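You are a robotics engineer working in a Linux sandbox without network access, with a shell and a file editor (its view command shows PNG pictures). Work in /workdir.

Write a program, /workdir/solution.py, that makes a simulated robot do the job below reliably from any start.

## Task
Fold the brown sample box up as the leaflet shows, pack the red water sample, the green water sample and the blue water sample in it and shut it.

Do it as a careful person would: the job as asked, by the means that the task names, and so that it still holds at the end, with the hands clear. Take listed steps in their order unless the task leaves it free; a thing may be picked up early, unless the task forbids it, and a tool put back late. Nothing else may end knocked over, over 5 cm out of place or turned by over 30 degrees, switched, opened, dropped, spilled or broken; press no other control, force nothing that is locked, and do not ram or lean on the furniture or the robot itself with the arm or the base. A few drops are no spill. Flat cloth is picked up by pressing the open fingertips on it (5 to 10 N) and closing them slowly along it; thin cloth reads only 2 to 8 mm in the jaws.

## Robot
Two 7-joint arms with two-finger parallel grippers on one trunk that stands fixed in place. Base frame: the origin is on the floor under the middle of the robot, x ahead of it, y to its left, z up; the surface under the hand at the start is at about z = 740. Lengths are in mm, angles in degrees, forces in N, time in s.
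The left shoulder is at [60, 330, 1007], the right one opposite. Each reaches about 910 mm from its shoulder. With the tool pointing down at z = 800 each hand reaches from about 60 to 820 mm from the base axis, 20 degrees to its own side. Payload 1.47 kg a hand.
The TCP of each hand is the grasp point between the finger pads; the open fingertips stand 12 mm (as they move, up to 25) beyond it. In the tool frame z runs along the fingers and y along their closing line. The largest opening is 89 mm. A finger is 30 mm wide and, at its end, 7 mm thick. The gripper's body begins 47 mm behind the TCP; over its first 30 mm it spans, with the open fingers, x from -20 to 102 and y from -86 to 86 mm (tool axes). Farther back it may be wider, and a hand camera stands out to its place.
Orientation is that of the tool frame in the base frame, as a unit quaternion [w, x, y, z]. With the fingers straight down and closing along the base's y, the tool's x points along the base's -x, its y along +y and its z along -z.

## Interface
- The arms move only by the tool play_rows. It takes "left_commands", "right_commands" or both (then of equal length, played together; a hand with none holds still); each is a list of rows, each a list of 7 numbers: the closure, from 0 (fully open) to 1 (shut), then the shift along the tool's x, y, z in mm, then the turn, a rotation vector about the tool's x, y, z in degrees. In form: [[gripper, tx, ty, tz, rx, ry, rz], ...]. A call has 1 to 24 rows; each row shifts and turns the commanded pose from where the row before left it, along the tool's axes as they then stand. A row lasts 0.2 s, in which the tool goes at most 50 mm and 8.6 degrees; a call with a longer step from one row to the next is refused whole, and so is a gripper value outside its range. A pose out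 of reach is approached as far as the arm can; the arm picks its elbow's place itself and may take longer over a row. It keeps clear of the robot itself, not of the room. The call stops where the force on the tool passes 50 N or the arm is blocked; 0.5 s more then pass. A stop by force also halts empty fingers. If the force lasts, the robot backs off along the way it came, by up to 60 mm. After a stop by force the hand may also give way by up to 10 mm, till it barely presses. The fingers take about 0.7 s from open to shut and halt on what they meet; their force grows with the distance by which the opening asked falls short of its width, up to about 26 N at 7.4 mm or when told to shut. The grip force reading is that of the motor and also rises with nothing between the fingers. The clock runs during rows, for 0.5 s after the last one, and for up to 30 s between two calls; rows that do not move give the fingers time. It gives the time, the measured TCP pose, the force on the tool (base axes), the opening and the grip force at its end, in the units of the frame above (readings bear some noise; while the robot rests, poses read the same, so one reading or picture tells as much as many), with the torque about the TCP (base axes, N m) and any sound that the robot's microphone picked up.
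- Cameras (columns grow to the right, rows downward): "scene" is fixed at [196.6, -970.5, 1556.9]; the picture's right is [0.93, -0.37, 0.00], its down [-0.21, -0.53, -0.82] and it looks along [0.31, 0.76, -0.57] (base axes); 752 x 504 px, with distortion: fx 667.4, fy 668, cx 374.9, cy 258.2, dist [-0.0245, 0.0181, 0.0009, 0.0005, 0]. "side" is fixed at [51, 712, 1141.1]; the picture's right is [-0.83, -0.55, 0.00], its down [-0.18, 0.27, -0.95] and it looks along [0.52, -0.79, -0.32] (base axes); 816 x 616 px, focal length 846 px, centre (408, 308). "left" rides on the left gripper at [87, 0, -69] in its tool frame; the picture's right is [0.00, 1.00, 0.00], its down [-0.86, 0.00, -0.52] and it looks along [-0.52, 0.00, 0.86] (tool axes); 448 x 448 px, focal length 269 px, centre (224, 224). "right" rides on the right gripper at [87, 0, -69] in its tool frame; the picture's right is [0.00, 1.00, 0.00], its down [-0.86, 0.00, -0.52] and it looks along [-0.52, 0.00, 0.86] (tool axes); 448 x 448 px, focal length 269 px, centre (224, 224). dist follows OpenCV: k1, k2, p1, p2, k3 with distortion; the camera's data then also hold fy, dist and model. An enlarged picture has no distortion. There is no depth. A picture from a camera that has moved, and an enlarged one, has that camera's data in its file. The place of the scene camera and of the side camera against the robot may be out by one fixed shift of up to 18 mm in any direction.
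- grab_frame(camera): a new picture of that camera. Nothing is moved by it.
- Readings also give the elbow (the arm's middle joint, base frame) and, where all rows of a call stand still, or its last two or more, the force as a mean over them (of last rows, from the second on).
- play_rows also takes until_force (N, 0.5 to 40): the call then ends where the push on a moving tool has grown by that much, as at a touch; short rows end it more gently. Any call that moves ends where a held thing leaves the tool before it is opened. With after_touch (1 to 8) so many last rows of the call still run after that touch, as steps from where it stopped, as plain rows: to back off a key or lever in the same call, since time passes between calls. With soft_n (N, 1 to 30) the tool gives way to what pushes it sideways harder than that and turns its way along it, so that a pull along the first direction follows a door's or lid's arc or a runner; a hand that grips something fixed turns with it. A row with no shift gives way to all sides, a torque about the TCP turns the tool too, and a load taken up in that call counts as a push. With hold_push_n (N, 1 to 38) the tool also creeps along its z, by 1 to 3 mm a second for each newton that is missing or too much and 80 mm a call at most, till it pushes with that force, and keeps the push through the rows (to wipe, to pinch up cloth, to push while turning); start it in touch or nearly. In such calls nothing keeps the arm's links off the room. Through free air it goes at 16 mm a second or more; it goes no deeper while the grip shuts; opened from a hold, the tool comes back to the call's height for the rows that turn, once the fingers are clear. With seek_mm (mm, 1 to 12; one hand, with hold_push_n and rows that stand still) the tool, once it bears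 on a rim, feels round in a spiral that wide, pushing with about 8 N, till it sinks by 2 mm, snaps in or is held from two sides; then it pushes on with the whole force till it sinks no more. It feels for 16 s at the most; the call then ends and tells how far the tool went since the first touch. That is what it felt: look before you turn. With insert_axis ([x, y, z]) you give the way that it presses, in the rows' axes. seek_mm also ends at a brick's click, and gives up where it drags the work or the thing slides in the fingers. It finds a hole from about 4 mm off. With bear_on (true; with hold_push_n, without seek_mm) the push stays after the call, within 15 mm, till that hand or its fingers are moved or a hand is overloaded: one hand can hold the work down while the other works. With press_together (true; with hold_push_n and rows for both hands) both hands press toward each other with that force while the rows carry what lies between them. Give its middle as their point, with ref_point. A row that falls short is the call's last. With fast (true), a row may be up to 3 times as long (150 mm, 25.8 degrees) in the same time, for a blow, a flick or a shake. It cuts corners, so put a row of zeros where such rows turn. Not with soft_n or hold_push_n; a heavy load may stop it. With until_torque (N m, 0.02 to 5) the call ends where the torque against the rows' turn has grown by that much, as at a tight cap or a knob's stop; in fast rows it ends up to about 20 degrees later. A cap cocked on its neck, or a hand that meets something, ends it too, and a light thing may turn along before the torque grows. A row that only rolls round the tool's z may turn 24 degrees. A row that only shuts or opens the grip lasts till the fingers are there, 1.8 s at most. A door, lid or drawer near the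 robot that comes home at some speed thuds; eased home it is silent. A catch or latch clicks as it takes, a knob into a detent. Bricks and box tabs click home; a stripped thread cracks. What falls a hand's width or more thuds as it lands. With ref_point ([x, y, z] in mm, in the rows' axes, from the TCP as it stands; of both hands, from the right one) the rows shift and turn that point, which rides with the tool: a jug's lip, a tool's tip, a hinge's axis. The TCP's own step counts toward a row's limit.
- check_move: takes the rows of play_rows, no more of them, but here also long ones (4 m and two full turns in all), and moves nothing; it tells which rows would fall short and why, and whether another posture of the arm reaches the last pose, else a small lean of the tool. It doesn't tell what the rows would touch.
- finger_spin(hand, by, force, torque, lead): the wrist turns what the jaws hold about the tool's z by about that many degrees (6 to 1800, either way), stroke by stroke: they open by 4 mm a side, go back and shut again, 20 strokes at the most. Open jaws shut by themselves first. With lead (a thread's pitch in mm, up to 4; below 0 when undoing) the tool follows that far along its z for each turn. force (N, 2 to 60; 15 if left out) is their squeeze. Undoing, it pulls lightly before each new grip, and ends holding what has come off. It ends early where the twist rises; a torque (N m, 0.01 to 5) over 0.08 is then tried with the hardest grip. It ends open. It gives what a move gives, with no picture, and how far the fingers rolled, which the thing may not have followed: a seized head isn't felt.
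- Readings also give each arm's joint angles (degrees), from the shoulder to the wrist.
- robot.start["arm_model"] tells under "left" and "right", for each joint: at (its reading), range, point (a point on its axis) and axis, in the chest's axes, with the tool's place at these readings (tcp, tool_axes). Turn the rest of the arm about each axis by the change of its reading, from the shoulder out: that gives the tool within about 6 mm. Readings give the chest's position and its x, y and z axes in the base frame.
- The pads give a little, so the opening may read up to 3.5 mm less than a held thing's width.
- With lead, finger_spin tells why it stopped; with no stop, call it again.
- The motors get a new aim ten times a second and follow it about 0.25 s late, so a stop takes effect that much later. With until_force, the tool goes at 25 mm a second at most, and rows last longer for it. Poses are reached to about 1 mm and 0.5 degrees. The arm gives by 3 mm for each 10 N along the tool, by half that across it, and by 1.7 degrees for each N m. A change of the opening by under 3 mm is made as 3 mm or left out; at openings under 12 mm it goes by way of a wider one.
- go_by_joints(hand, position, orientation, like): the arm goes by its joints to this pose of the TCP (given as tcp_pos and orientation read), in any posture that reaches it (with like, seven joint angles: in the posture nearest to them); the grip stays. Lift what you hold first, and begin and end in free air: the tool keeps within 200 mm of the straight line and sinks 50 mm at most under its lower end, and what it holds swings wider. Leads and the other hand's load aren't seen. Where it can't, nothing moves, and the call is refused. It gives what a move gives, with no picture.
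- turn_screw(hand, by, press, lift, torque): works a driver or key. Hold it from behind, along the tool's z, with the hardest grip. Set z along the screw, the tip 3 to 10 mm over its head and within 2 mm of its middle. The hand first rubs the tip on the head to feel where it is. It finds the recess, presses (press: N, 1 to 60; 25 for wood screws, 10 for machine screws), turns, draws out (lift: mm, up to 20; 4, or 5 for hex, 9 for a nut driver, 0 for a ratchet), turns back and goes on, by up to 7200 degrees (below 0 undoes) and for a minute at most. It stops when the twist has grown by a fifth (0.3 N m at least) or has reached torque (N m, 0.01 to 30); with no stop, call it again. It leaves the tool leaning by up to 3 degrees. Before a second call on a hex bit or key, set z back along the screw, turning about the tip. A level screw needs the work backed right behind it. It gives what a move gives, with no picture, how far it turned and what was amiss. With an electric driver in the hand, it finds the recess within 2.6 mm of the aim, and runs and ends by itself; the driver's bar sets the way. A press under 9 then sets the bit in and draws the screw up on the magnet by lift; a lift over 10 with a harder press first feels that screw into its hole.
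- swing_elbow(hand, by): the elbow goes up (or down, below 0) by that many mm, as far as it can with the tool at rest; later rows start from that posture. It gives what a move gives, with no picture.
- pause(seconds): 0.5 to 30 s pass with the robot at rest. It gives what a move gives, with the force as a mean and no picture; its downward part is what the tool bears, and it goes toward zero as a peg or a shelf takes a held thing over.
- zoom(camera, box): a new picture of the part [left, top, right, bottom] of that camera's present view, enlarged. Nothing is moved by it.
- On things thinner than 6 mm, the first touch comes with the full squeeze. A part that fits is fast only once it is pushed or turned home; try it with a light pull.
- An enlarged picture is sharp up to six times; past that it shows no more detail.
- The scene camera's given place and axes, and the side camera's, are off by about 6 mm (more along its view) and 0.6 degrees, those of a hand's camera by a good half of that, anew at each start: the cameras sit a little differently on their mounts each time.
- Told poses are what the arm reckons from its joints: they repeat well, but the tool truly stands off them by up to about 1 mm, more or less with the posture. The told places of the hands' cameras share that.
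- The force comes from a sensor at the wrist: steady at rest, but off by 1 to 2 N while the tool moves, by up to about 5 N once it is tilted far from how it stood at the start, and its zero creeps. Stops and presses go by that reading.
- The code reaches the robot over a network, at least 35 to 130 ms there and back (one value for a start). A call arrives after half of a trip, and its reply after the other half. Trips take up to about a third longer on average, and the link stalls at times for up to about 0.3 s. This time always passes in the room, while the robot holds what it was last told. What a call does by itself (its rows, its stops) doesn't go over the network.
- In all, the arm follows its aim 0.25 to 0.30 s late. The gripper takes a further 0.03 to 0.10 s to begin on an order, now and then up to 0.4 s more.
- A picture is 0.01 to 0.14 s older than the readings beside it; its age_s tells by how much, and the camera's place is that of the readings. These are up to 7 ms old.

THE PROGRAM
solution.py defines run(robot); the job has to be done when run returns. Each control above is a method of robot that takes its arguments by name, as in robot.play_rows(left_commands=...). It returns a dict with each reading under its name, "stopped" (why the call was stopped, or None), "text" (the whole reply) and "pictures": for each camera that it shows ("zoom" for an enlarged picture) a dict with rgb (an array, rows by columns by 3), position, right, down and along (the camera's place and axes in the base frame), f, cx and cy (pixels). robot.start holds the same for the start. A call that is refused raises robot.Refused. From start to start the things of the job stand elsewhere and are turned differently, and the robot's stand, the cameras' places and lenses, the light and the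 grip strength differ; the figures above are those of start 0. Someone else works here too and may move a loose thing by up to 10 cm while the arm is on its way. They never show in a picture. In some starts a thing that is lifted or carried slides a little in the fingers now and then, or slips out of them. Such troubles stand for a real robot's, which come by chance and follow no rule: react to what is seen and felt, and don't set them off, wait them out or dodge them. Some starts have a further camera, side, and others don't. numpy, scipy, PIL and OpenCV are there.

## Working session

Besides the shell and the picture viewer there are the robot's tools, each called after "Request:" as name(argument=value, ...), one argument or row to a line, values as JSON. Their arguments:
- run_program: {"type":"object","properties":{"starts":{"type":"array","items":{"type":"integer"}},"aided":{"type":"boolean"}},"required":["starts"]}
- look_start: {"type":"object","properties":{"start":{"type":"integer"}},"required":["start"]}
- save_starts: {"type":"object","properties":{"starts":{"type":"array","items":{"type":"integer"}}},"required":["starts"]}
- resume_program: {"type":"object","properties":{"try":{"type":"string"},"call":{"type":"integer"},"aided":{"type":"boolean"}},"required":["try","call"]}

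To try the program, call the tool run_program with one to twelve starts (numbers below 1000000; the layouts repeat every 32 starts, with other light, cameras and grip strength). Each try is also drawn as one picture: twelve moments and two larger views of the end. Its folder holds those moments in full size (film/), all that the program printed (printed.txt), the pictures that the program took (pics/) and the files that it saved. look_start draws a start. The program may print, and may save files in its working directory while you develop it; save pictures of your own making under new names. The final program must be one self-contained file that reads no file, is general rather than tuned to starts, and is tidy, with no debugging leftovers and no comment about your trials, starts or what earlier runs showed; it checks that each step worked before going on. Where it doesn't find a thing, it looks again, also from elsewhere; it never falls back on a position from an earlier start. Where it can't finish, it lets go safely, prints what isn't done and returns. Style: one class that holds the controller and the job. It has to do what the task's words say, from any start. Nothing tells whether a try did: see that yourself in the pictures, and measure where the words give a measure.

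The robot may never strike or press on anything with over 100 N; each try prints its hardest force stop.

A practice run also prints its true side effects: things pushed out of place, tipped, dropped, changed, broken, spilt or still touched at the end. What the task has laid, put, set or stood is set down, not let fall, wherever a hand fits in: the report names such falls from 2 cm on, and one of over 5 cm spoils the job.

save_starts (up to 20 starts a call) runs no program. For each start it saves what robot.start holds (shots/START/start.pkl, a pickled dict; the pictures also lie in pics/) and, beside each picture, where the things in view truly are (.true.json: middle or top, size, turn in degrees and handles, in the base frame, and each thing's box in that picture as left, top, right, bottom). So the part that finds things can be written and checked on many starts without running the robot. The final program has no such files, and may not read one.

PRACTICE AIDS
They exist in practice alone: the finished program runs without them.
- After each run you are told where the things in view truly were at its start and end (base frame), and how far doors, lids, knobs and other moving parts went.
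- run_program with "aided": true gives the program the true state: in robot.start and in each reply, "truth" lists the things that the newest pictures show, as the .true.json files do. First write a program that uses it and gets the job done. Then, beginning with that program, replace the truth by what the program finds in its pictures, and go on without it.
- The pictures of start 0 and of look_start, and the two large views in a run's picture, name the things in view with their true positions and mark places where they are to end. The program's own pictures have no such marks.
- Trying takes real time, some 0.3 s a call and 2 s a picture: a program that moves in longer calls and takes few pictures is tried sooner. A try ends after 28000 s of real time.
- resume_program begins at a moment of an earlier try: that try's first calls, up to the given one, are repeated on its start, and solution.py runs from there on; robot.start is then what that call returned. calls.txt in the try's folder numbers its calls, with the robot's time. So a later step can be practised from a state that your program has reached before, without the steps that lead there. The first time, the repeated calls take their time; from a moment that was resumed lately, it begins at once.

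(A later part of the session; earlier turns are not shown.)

```bash
cd /workdir; grep -h RES runs/033*/printed.txt | sort -k2 -n -s
```

```text
RES 0 (3.5, 0, -0.4, 7, 70) floor 0.1 edge -1.6 z -0.6 F 6.4 -0.3 -> 6.4 -2.4 8.0 True
RES 0 (3.5, 0, -0.4, 7, 70) floor 0.4 edge 0.1 z -0.4 F 5.8 0.8 -> 5.3 -2.6 6.7 True
RES 0 (3.5, 0, -0.4, 7, 70) floor 0.3 edge -1.5 z -0.3 F 7.0 1.7 -> 5.9 -1.7 7.0 True
RES 1 (3.5, 0, -1.6, 7, 70) floor 0.4 edge -1.6 z -0.7 F 6.8 1.9 -> 5.0 -1.7 7.9 True
RES 1 (3.5, 0, -1.6, 7, 70) floor 1.1 edge -0.1 z -1.2 F 5.7 3.2 -> 4.0 -1.6 7.1 True
RES 1 (3.5, 0, -1.6, 7, 70) floor 0.8 edge -1.6 z -1.3 F 7.0 3.8 -> 6.0 -1.6 6.6 True
RES 2 (2.2, 0, -0.4, 7, 88) floor 0.3 edge -1.8 z -1.0 F 6.2 1.0 -> 5.9 -1.7 7.3 True
RES 2 (2.2, 0, -0.4, 7, 88) floor 0.8 edge 0.4 z -1.1 F 6.0 -0.1 -> 6.0 -2.0 6.5 True
RES 2 (2.2, 0, -0.4, 7, 88) floor 0.5 edge -0.6 z -1.0 F 6.6 2.8 -> 4.2 -1.8 6.7 True
RES 3 (8, 0, -0.4, 7, 70) floor 0.7 edge -1.8 z -0.7 F 6.0 0.2 -> 6.0 -1.9 7.1 True
RES 3 (8, 0, -0.4, 7, 70) floor 1.0 edge -0.5 z -0.7 F 6.6 1.6 -> 6.0 -1.2 7.6 True
RES 3 (8, 0, -0.4, 7, 70) floor 0.9 edge -1.4 z -0.5 F 7.3 1.4 -> 6.0 -2.7 6.5 True
RES 4 (15, 0, -0.4, 7, 70) floor 1.1 edge -1.9 z 0.0 F 5.8 2.8 -> 5.8 -1.2 6.1 True
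RES 4 (15, 0, -0.4, 7, 70) floor 1.8 edge -0.8 z -0.8 F 6.1 0.9 -> 5.4 -1.9 7.1 True
RES 4 (15, 0, -0.4, 7, 70) floor 1.9 edge -1.8 z -1.0 F 7.4 1.7 -> 5.8 -1.6 5.8 True
RES 5 (25, 0, -0.4, 7, 70) floor 2.5 edge -6.7 z 2.2 F 2.3 3.0 -> -0.2 -1.1 -0.0 True
RES 5 (25, 0, -0.4, 7, 70) floor 2.0 edge -6.5 z 2.2 F 2.3 4.4 -> 0.1 -0.1 -0.0 True
RES 5 (25, 0, -0.4, 7, 70) floor 2.7 edge -7.1 z 2.0 F 3.1 5.7 -> -0.0 0.3 -0.0 True
RES 6 (3.5, 0, -0.4, 14, 70) floor 0.4 edge -2.5 z -1.3 F 12.4 1.0 -> 11.1 -1.1 8.7 True
RES 6 (3.5, 0, -0.4, 14, 70) floor 0.5 edge -1.2 z -1.2 F 12.1 2.5 -> 11.1 -1.7 7.0 True
RES 6 (3.5, 0, -0.4, 14, 70) floor 0.6 edge -1.7 z -1.3 F 13.2 3.7 -> 12.4 -0.6 6.1 True
RES 7 (3.5, 0, -0.4, 3.5, 70) floor 0.4 edge -1.2 z -0.3 F 2.3 1.1 -> 0.5 0.0 1.0 True
RES 7 (3.5, 0, -0.4, 3.5, 70) floor 0.9 edge 0.2 z -0.9 F 4.0 0.2 -> 0.5 -0.8 0.6 True
RES 7 (3.5, 0, -0.4, 3.5, 70) floor 0.8 edge -0.8 z -0.6 F 3.2 0.5 -> 3.1 -1.8 0.7 True
RES 8 (3.5, -20, -1.6, 7, 70) floor 1.3 edge -1.6 z -0.8 F 5.8 1.5 -> 5.6 -2.0 9.5 True
RES 8 (3.5, -20, -1.6, 7, 70) floor 2.0 edge -0.5 z -1.3 F 6.5 3.4 -> 5.8 -1.6 6.7 True
RES 8 (3.5, -20, -1.6, 7, 70) floor 1.8 edge -1.3 z -1.0 F 7.1 3.8 -> 5.8 -1.2 6.0 True
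RES 9 (12, -20, -0.4, 7, 70) floor 2.1 edge -2.5 z -0.6 F 5.8 2.3 -> 4.5 -2.0 8.2 True
RES 9 (12, -20, -0.4, 7, 70) floor 2.3 edge -0.4 z -0.5 F 5.8 2.2 -> 3.7 -1.5 5.7 True
RES 9 (12, -20, -0.4, 7, 70) floor 2.2 edge -1.5 z -0.5 F 6.7 2.2 -> 6.2 -1.5 6.7 True
RES 10 (3.5, -8, -0.4, 7, 70) floor 0.8 edge -2.2 z -1.1 F 6.7 0.4 -> 5.5 -1.6 7.3 True
RES 10 (3.5, -8, -0.4, 7, 70) floor 1.0 edge -0.4 z -0.9 F 6.5 1.5 -> 5.6 -2.0 7.7 True
RES 10 (3.5, -8, -0.4, 7, 70) floor 1.3 edge -1.7 z -1.4 F 6.4 2.4 -> 5.7 -1.6 7.3 True
RES 11 (8, 0, -1.6, 12, 70) floor 0.5 edge -2.5 z -1.0 F 10.0 2.3 -> 10.0 -1.2 7.7 True
RES 11 (8, 0, -1.6, 12, 70) floor 0.8 edge -1.1 z -1.1 F 10.8 4.6 -> 9.7 -1.2 7.3 True
RES 11 (8, 0, -1.6, 12, 70) floor 1.3 edge -1.9 z -2.0 F 11.5 5.1 -> 9.4 -0.8 7.0 True
```

```bash
cd /workdir && cat src/00_head.py && cat src/10_arms.py
```

```text
"""Folds the sample box, packs the three water samples and shuts it.

Box frame: origin on the table under the middle of the box's floor, x across the blank, y towards the lid, z up.
Lengths are in mm, angles in degrees, forces in N.
"""
import itertools
import re

import cv2
import numpy as np
from scipy import ndimage, optimize
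from scipy.spatial.transform import Rotation

HANDS = ("left", "right")
UP = np.array([0.0, 0.0, 1.0])
FULL_OPEN = 88.9
FINGER_HALF, FINGER_THICK = 15.0, 7.0
HOLD, BITE = 28.0, 5.5
GIVE_ACROSS, GIVE_ALONG = 0.53, 0.3  # mm that a fingertip yields per newton

CARD = 2.6
HALF_X, HALF_Y, WALL = 81.5, 66.5, 43.0
EAR_HINGE = 63.3
LID_HALF, LID_HINGE, FLAP_HINGE = 77.0, 109.6, 232.6
WING, FLAP = 35.0, 34.4


def blank_panels():
    """Each panel's parent, a point on its crease, the way from the crease to its edge, and its outline when flat."""
    def mirrored(half):
        return half + [(-x, y) for x, y in reversed(half)]

    panels = {
        "floor": (None, (0, 0), (1, 0), mirrored([(81.5, -66.5), (81.5, 66.5)])),
        "front wall": ("floor", (0, -66.5), (0, -1), mirrored([(83, -109.6), (83, -66.5)])),
        "wall top": ("front wall", (0, -109.6), (0, -1), mirrored([(79, -116.5), (79, -109.6)])),
        "inner wall": ("wall top", (0, -116.5), (0, -1),
                       mirrored([(28, -158.5), (28, -161.3), (62, -161.3), (62, -158.5), (76, -158.5), (79, -116.5)])),
        "back wall": ("floor", (0, 66.5), (0, 1), mirrored([(81.5, 66.5), (81.5, 109.6)])),
        "lid": ("back wall", (0, 109.6), (0, 1), mirrored([(77, 109.6), (77, 232.6)])),
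        "flap": ("lid", (0, 232.6), (0, 1), mirrored([(71, 232.6), (62, 267)])),
    }
    for name, s in (("left", -1), ("right", 1)):
        for part, parent, crease, out, outline in (
                ("side", "floor", (81.5, 0), (1, 0), [(81.5, -63.3), (124.5, -63.3), (124.5, 63.3), (81.5, 63.3)]),
                ("front ear", name + " side", (103, -63.3), (0, -1),
                 [(84.5, -119), (113, -119), (123, -100), (123, -63.3), (84.5, -63.3)]),
                ("back ear", name + " side", (103, 63.3), (0, 1),
                 [(84.5, 63.3), (123, 63.3), (123, 94), (113, 113), (84.5, 113)]),
                ("wing", "lid", (77, 186), (1, 0),
                 [(77, 114), (87, 120), (97, 130), (107, 145), (112, 160), (112, 213), (77, 226)])):
            panels[f"{name} {part}"] = (parent, (s * crease[0], crease[1]), (s * out[0], out[1]),
                                        [(s * x, y) for x, y in outline[::s]])
    return panels


PANELS = blank_panels()


class Trouble(Exception):
    """A step that could not be completed."""


def vec(*values):
    return np.array(values, float)


def unit(v):
    return np.asarray(v, float) / np.linalg.norm(v)


def sin(angle):
    return np.sin(np.radians(angle))


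def cos(angle):
    return np.cos(np.radians(angle))


def wrap(angle):
    return (angle + 180.0) % 360.0 - 180.0


def heading(v):
    return float(np.degrees(np.arctan2(v[1], v[0])))


def level(angle):
    return vec(cos(angle), sin(angle), 0.0)


def turn(rotvec):
    return Rotation.from_rotvec(rotvec, degrees=True).as_matrix()


def turn_of(matrix):
    return Rotation.from_matrix(matrix).as_rotvec(degrees=True)


def tool_axes(spin, lean=(0.0, 0.0, 0.0)):
    """Fingers down with the camera towards the heading `spin`, then the wrist leant along the level vector `lean`."""
    x = level(spin)
    return turn(np.cross(UP, lean)) @ np.column_stack([x, np.cross(-UP, x), -UP])


def spin_and_lean(axes):
    side = np.cross(UP, -axes[:, 2])
    size = np.linalg.norm(side)
    tilt = side / size * np.degrees(np.arctan2(size, -axes[2, 2])) if size > 1e-9 else np.zeros(3)
    return heading(turn(-tilt) @ axes[:, 0]), np.cross(tilt, UP)


def tip_reach(opening):
    """How far the fingertips stand beyond the TCP: the fingers swing on 55 mm links."""
    return np.sqrt(55.0 ** 2 - (opening / 2 - 9.0) ** 2) - 30.0


def grip_pose(point, axes, opening, towards=None):
    """The pose that brings the middle between the tips to `point`, or the pad's end of the finger lying `towards`."""
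    offset = axes[:, 2] * tip_reach(opening)
    if towards is not None:
        offset = offset + axes[:, 1] * np.sign(axes[:, 1] @ towards) * opening / 2
    return point - offset, axes, opening


def hand_balls(opening):
    """Balls (x, y, z, radius) in the tool frame that cover the hand."""
    half, tip = opening / 2, tip_reach(opening)
    balls = [(87, 0, -76, 21), (60, 0, -100, 10), (-50, 0, -112, 27), (0, 0, -66, 22), (0, 0, -135, 42),
             (0, 0, -170, 43), (0, 0, -210, 45), (0, 0, -250, 47)]
    for s in (-1, 1):
        balls += [(x, s * (half + 4), tip - 6, 6) for x in (-9, 0, 9)]
        balls += [(x, s * (half + 7), tip - back, 8) for x in (-7, 7) for back in (16, 29)]
        balls += [(0, s * (half + 12), tip - 44, 14), (0, s * (half + 26), tip - 59, 13),
                  (0, s * (44 + 0.66 * half), -50 - 0.2 * half, 13), (0, s * 31, -68, 24), (0, s * 22, -102, 33)]
    return np.array(balls, float)


def gap_between(a, b):
    return float((np.linalg.norm(a[:, None, :3] - b[None, :, :3], axis=2) - a[:, None, 3] - b[None, :, 3]).min())


class BoxPacker:
    """The controller of both arms, and the job."""

    # ---- Arm control. A pose is (TCP, tool axes, opening). ----

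    def init_arms(self):
        self.reading = self.robot.start
        self.aim = {hand: self.pose(hand) for hand in HANDS}
        self.chest = vec(*self.reading["chest position"]), np.array(self.reading["chest axes"], float).T
        self.bearing = set()

    def pose(self, hand):
        w, x, y, z = self.reading[hand + "_orientation"]
        return (vec(*self.reading[hand + "_tcp_pos"]), Rotation.from_quat([x, y, z, w]).as_matrix(),
                float(np.clip(self.reading[hand + "_grip_width"], 0.0, FULL_OPEN)))

    def force(self, hand):
        return vec(*self.reading[hand + "_ft_force"])

    def joints(self, hand):
        return vec(*self.reading[hand + "_joint angles"])

    def resync(self, hand):
        self.aim[hand] = self.pose(hand)[:2] + (self.aim[hand][2],)

    def play(self, tracks, **options):
        """Plays one pose per row for each hand; returns why it was stopped, or None."""
        count = max(map(len, tracks.values()))
        for first in range(0, count, 24):
            commands = {}
            for hand, track in tracks.items():
                rows = []
                for pose in (list(track) + [track[-1]] * (count - len(track)))[first:first + 24]:
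                    point, axes, _ = self.aim[hand]
                    closure = np.clip(1 - pose[2] / FULL_OPEN, 0, 1)
                    rows.append([float(v) for v in (closure, *(axes.T @ (pose[0] - point)), *turn_of(axes.T @ pose[1]))])
                    self.aim[hand] = pose
                commands[hand + "_commands"] = rows
            self.reading = self.robot.play_rows(**commands, **options)
            if self.reading["stopped"]:
                row = re.search(r"row (\d+)", self.reading["stopped"])
                self.rows_done = first + (int(row.group(1)) if row else len(rows))
                for hand, track in tracks.items():
                    self.aim[hand] = self.pose(hand)[:2] + (track[min(self.rows_done, len(track)) - 1][2],)
                return self.reading["stopped"]
        return None

    def stroke(self, hand, track, **options):
        """Plays a track that works on card, which comes and goes between the open fingers without being carried."""
        while True:
            track = self.between(self.aim[hand], track[:1], 20.0) + list(track[1:])
            stop = self.play({hand: track}, **options)
            if stop is None or "held thing" not in stop:
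                return stop
            track = track[min(self.rows_done, len(track) - 1):]

    @staticmethod
    def between(start, goals, step=45.0, degrees=8.0):
        """Rows along straight lines from `start` through the goals."""
        track = []
        for goal in goals:
            shift, rotation = goal[0] - start[0], turn_of(start[1].T @ goal[1])
            count = int(np.ceil(max(np.linalg.norm(shift) / step, np.linalg.norm(rotation) / degrees, 1)))
            for k in np.arange(1, count + 1) / count:
                track.append((start[0] + k * shift, start[1] @ turn(k * rotation), start[2] + k * (goal[2] - start[2])))
            start = goal
        return track

    def move(self, hand, goals, step=45.0, **options):
        return self.play({hand: self.between(self.aim[hand], goals, step)}, **options)

    def shifted(self, hand, shift):
        point, axes, opening = self.aim[hand]
        return point + shift, axes, opening

    def set_opening(self, hand, opening):
        self.play({hand: [self.aim[hand][:2] + (opening,)]})

    def wait(self, seconds):
        self.reading = self.robot.pause(seconds=seconds)

    def touch(self, hand, shift, force=3.0, step=2.0):
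        """Moves by up to `shift` until something is felt; tells whether it was."""
        before, way = self.force(hand), unit(shift)
        if self.move(hand, [self.shifted(hand, shift)], step, until_force=force) is None:
            return False
        give = GIVE_ALONG if abs(way[2]) > 0.7 else GIVE_ACROSS
        self.aim[hand] = self.shifted(hand, way * give * max(0.0, (before - self.force(hand)) @ way))
        return True

    def bear_down(self, hand, force):
        """Presses straight down from just above a surface and keeps pressing."""
        down = [float(v) for v in -self.aim[hand][1][2]]
        for _ in range(3):
            self.play({hand: [self.aim[hand]] * 5}, hold_push_n=force, bear_on=True, insert_axis=down)
            self.resync(hand)
            self.aim[hand] = self.shifted(hand, -UP * GIVE_ALONG * self.force(hand)[2])
            self.bearing.add(hand)
            if self.force(hand)[2] > 0.7 * force:
                return
        raise Trouble("the holding hand finds nothing to press on")

    def settle(self, hands):
        """In free air the readings show the true commanded pose; tells whether that is where it was meant to be."""
        there = True
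        for hand in hands:
            (point, axes, _), (aim, aim_axes, _) = self.pose(hand), self.aim[hand]
            if np.linalg.norm(point - aim) > 1.5 or np.linalg.norm(turn_of(axes.T @ aim_axes)) > 0.8:
                self.resync(hand)
                there = False
        return there

    # ---- Kinematics, for choosing how to hold the hands. ----

    def forward(self, hand, joints):
        """TCP, tool axes, joint points and joint axes for a batch of joint angles."""
        model = self.model[hand]
        count = len(joints)
        rotation, shift = np.tile(self.chest[1], (count, 1, 1)), np.tile(self.chest[0], (count, 1))
        points, axes = [], []
        for k in range(7):
            point, axis = vec(*model["point"][k]), unit(model["axis"][k])
            points.append(rotation @ point + shift)
            axes.append(rotation @ axis)
            rotation = rotation @ turn(np.outer(joints[:, k] - model["at"][k], axis))
            shift = points[-1] - rotation @ point
        return (rotation @ vec(*model["tcp"]) + shift, rotation @ np.array(model["tool_axes"]).T,
                np.stack(points, 1), np.stack(axes, 1))

    def inverse(self, hand, poses):
        """Elbow-up joint angles for each pose, the joint points, and a margin that is negative out of reach."""
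        goal, goal_axes = np.array([p[0] for p in poses]), np.array([p[1] for p in poses])
        model = self.model[hand]
        shoulder = self.chest[0] + self.chest[1] @ model["point"][0]
        sense = np.sign(model["axis"][0][2])
        wrist = goal - 247.0 * goal_axes[:, :, 2] - shoulder
        bearing = np.degrees(np.arctan2(wrist[:, 1], wrist[:, 0]))
        joints = np.tile(vec(0, 10, 0, 110, 0, 60, 0), (len(poses), 1))
        joints[:, 0] = sense * bearing
        seed_axes = self.forward(hand, joints)[1]
        roll = np.einsum("nij,ni->nj", seed_axes, goal_axes[:, :, 0])
        joints[:, 6] = sense * np.degrees(np.arctan2(roll[:, 1], roll[:, 0]))
        free = [0, 1, 3, 4, 5, 6]
        for _ in range(18):
            tcp, axes, points, joint_axes = self.forward(hand, joints)
            error = np.hstack([goal - tcp, 200 * np.radians(turn_of(goal_axes @ axes.transpose(0, 2, 1)))])
            jacobian = np.concatenate([np.cross(joint_axes, tcp[:, None] - points), 200 * joint_axes], 2)[:, free]
            normal = jacobian @ jacobian.transpose(0, 2, 1) + 100.0 * np.eye(6)
            change = np.degrees(np.linalg.solve(normal, jacobian @ error[:, :, None])[:, :, 0])
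            joints[:, free] += change / np.maximum(1, np.abs(change).max(1, keepdims=True) / 25)
        joints[:, 6] = wrap(joints[:, 6])
        limits = np.array(model["range"])
        margin = np.minimum(joints - limits[:, 0], limits[:, 1] - joints).min(1)
        margin = np.minimum(margin, 636.0 - np.linalg.norm(points[:, 5] - points[:, 1], axis=1))
        miss = np.linalg.norm(error, axis=1)
        return joints, points, np.where(miss > 3, -10 - miss, margin)

    @staticmethod
    def arm_balls(pose, points=None):
        """Balls in the base frame that cover the hand and, given the joint points, the forearm."""
        balls = hand_balls(pose[2])
        balls[:, :3] = balls[:, :3] @ pose[1].T + pose[0]
        if points is None:
            return balls
        forearm = [(*(points[5] + k * (points[3] - points[5])), 55.0) for k in np.linspace(0, 1, 6)]
        return np.vstack([balls, forearm])

    def rate(self, hand, options, obstacles=None):
        """For each option (a list of poses): its margin to the joints' limits and to obstacles, and the balls swept."""
        joints, points, margins = self.inverse(hand, [pose for option in options for pose in option])
        rated, first = [], 0
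        for option in options:
            part = slice(first, first + len(option))
            first += len(option)
            margin = margins[part].min() if np.ptp(joints[part, 6]) < 200 else -10.0
            balls = np.vstack([self.arm_balls(pose, p) for pose, p in zip(option, points[part])])
            margin = min(margin, self.room_gap(balls))
            if obstacles is not None and margin > 0:
                margin = min(margin, 4 * gap_between(balls, obstacles))
            rated.append((margin, balls))
        return rated

    def effort(self, hand, pose):
        """A small cost for turning the wrist from where it is."""
        return 0.02 * abs(self.inverse(hand, [pose])[0][0, 6] - self.joints(hand)[6])

    def beside(self, hand, options, other, pose):
        """A score for each option of a hand while the other one stands at `pose`."""
        obstacle = self.arm_balls(pose, self.inverse(other, [pose])[1][0])
        return [min(margin, gap_between(balls, obstacle) - 8, 25.0) - self.effort(hand, option[0])
                for option, (margin, balls) in zip(options, self.rate(hand, options))]

    def choose_pair(self, work_options, hold_options, obstacles=None, then=None):
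        """The best (margin, working hand, index of its option, holding hand, index of its option).

        `then` lists for each work option the options of which the holding hand needs one at the work's end."""
        best = (-np.inf,)
        for worker, holder in (HANDS, HANDS[::-1]):
            works = self.rate(worker, work_options)
            if max(margin for margin, _ in works) <= 0:
                continue
            holds = self.rate(holder, hold_options, obstacles)
            efforts = 0.02 * np.abs(self.inverse(holder, [o[0] for o in hold_options])[0][:, 6] - self.joints(holder)[6])
            for i, (work_margin, work_balls) in enumerate(works):
                if work_margin > 0 and then:
                    work_margin = min(work_margin, max(self.beside(holder, then[i], worker, work_options[i][-1])))
                if work_margin <= 0:
                    continue
                effort = self.effort(worker, work_options[i][0])
                for j, (hold_margin, hold_balls) in enumerate(holds):
                    bonus = -effort - efforts[j]
                    margin = min(work_margin, hold_margin, 30.0)
                    if margin > 0 and margin + bonus > best[0]:
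                        margin = min(margin, gap_between(work_balls, hold_balls))
                        if margin > 0 and margin + bonus > best[0]:
                            best = (margin + bonus, worker, i, holder, j)
        return best if len(best) > 1 else None

    # ---- Travel through free air. ----

    def raised(self, pose, height):
        """The pose lifted until no part of the hand is lower than `height` over the table."""
        balls = self.arm_balls(pose)
        lift = self.table + height - (balls[:, 2] - balls[:, 3]).min()
        return pose[0] + UP * max(lift, 0.0), pose[1], pose[2]

    def flight(self, hand, stops, step, degrees):
        """Rows through the stops, the wrist turning the way round that its last joint allows."""
        rolls = self.inverse(hand, stops)[0][:, 6]
        rolls[0] += 360 * np.round((self.joints(hand)[6] - rolls[0]) / 360)
        sense = -np.sign(self.model[hand]["axis"][0][2])
        track = []
        for a, b, roll in zip(stops, stops[1:], np.diff(rolls)):
            (spin, lean), (end_spin, end_lean) = spin_and_lean(a[1]), spin_and_lean(b[1])
            change = sense * roll + wrap(end_spin - spin - sense * roll)
            rotation = abs(change) + np.linalg.norm(end_lean - lean)
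            count = int(np.ceil(max(np.linalg.norm(b[0] - a[0]) / step, rotation / degrees, 1)))
            for k in np.arange(1, count + 1) / count:
                track.append((a[0] + k * (b[0] - a[0]), tool_axes(spin + k * change, lean + k * (end_lean - lean)), b[2]))
        return track

    def rest_pose(self, hand, like=None):
        side = 1 if hand == "left" else -1
        like = like or self.aim[hand]
        point = vec(370, side * 250, self.table + 230)
        bearing = heading(point - vec(60, side * 330, 0))
        spin = bearing + np.clip(wrap(spin_and_lean(like[1])[0] - bearing), -140, 140)
        return point, tool_axes(spin), like[2]

    def lift_off(self, hands, height):
        """Lifts the hands straight up."""
        tracks = {}
        for hand in hands:
            goal = self.raised(self.aim[hand], height)
            if goal[0][2] > self.aim[hand][0][2] + 1:
                ease = [self.shifted(hand, 12 * UP)] if hand in self.bearing else []
                tracks[hand] = self.between(self.aim[hand], ease + [goal])
        if tracks:
            self.play(tracks)
            self.bearing -= set(tracks)
            self.settle(tracks)

    def travel(self, goals, height=75.0, gentle=False):
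        """Brings the hands over their goals, at least `height` above the table all the way."""
        self.lift_off(goals, height)
        goals = {hand: self.raised(goal, height) for hand, goal in goals.items()}
        step, degrees = (35.0, 8.0) if gentle else (60.0, 17.0)
        for _ in range(3):
            ways = {}
            for hand in HANDS:
                start = self.aim[hand]
                if hand in goals:
                    goal = goals[hand]
                    detour = self.rest_pose(hand, goal)
                    aside = detour[0], start[1], start[2]
                    routes = [[start, goal], [start, detour, goal], [start, aside, detour, goal]]
                    ways[hand] = [self.flight(hand, route, step, degrees) for route in routes]
                    ways[hand] = [[self.raised(pose, height) for pose in way] for way in ways[hand]]
                    ways[hand] += [[start] * delay + way for way in ways[hand] for delay in (4, 10)]
                else:
                    ways[hand] = [[start]]
            best = None
            for left, right in sorted(itertools.product(ways["left"], ways["right"]), key=lambda p: max(map(len, p))):
                gap = self.flight_gap(left, right)
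                if best is None or gap > best[0] + 1:
                    best = gap, {"left": left, "right": right}
                if gap > 15:
                    break
            self.play({hand: best[1][hand] for hand in goals}, **({} if gentle else {"fast": True}))
            if self.settle(goals):
                return
        raise Trouble("a hand does not get to its place")

    def flight_gap(self, left, right):
        gap = np.inf
        for k in range(max(len(left), len(right))):
            a, b = (self.arm_balls(track[min(k, len(track) - 1)]) for track in (left, right))
            gap = min(gap, gap_between(a, b), self.room_gap(a), self.room_gap(b))
        return gap
```

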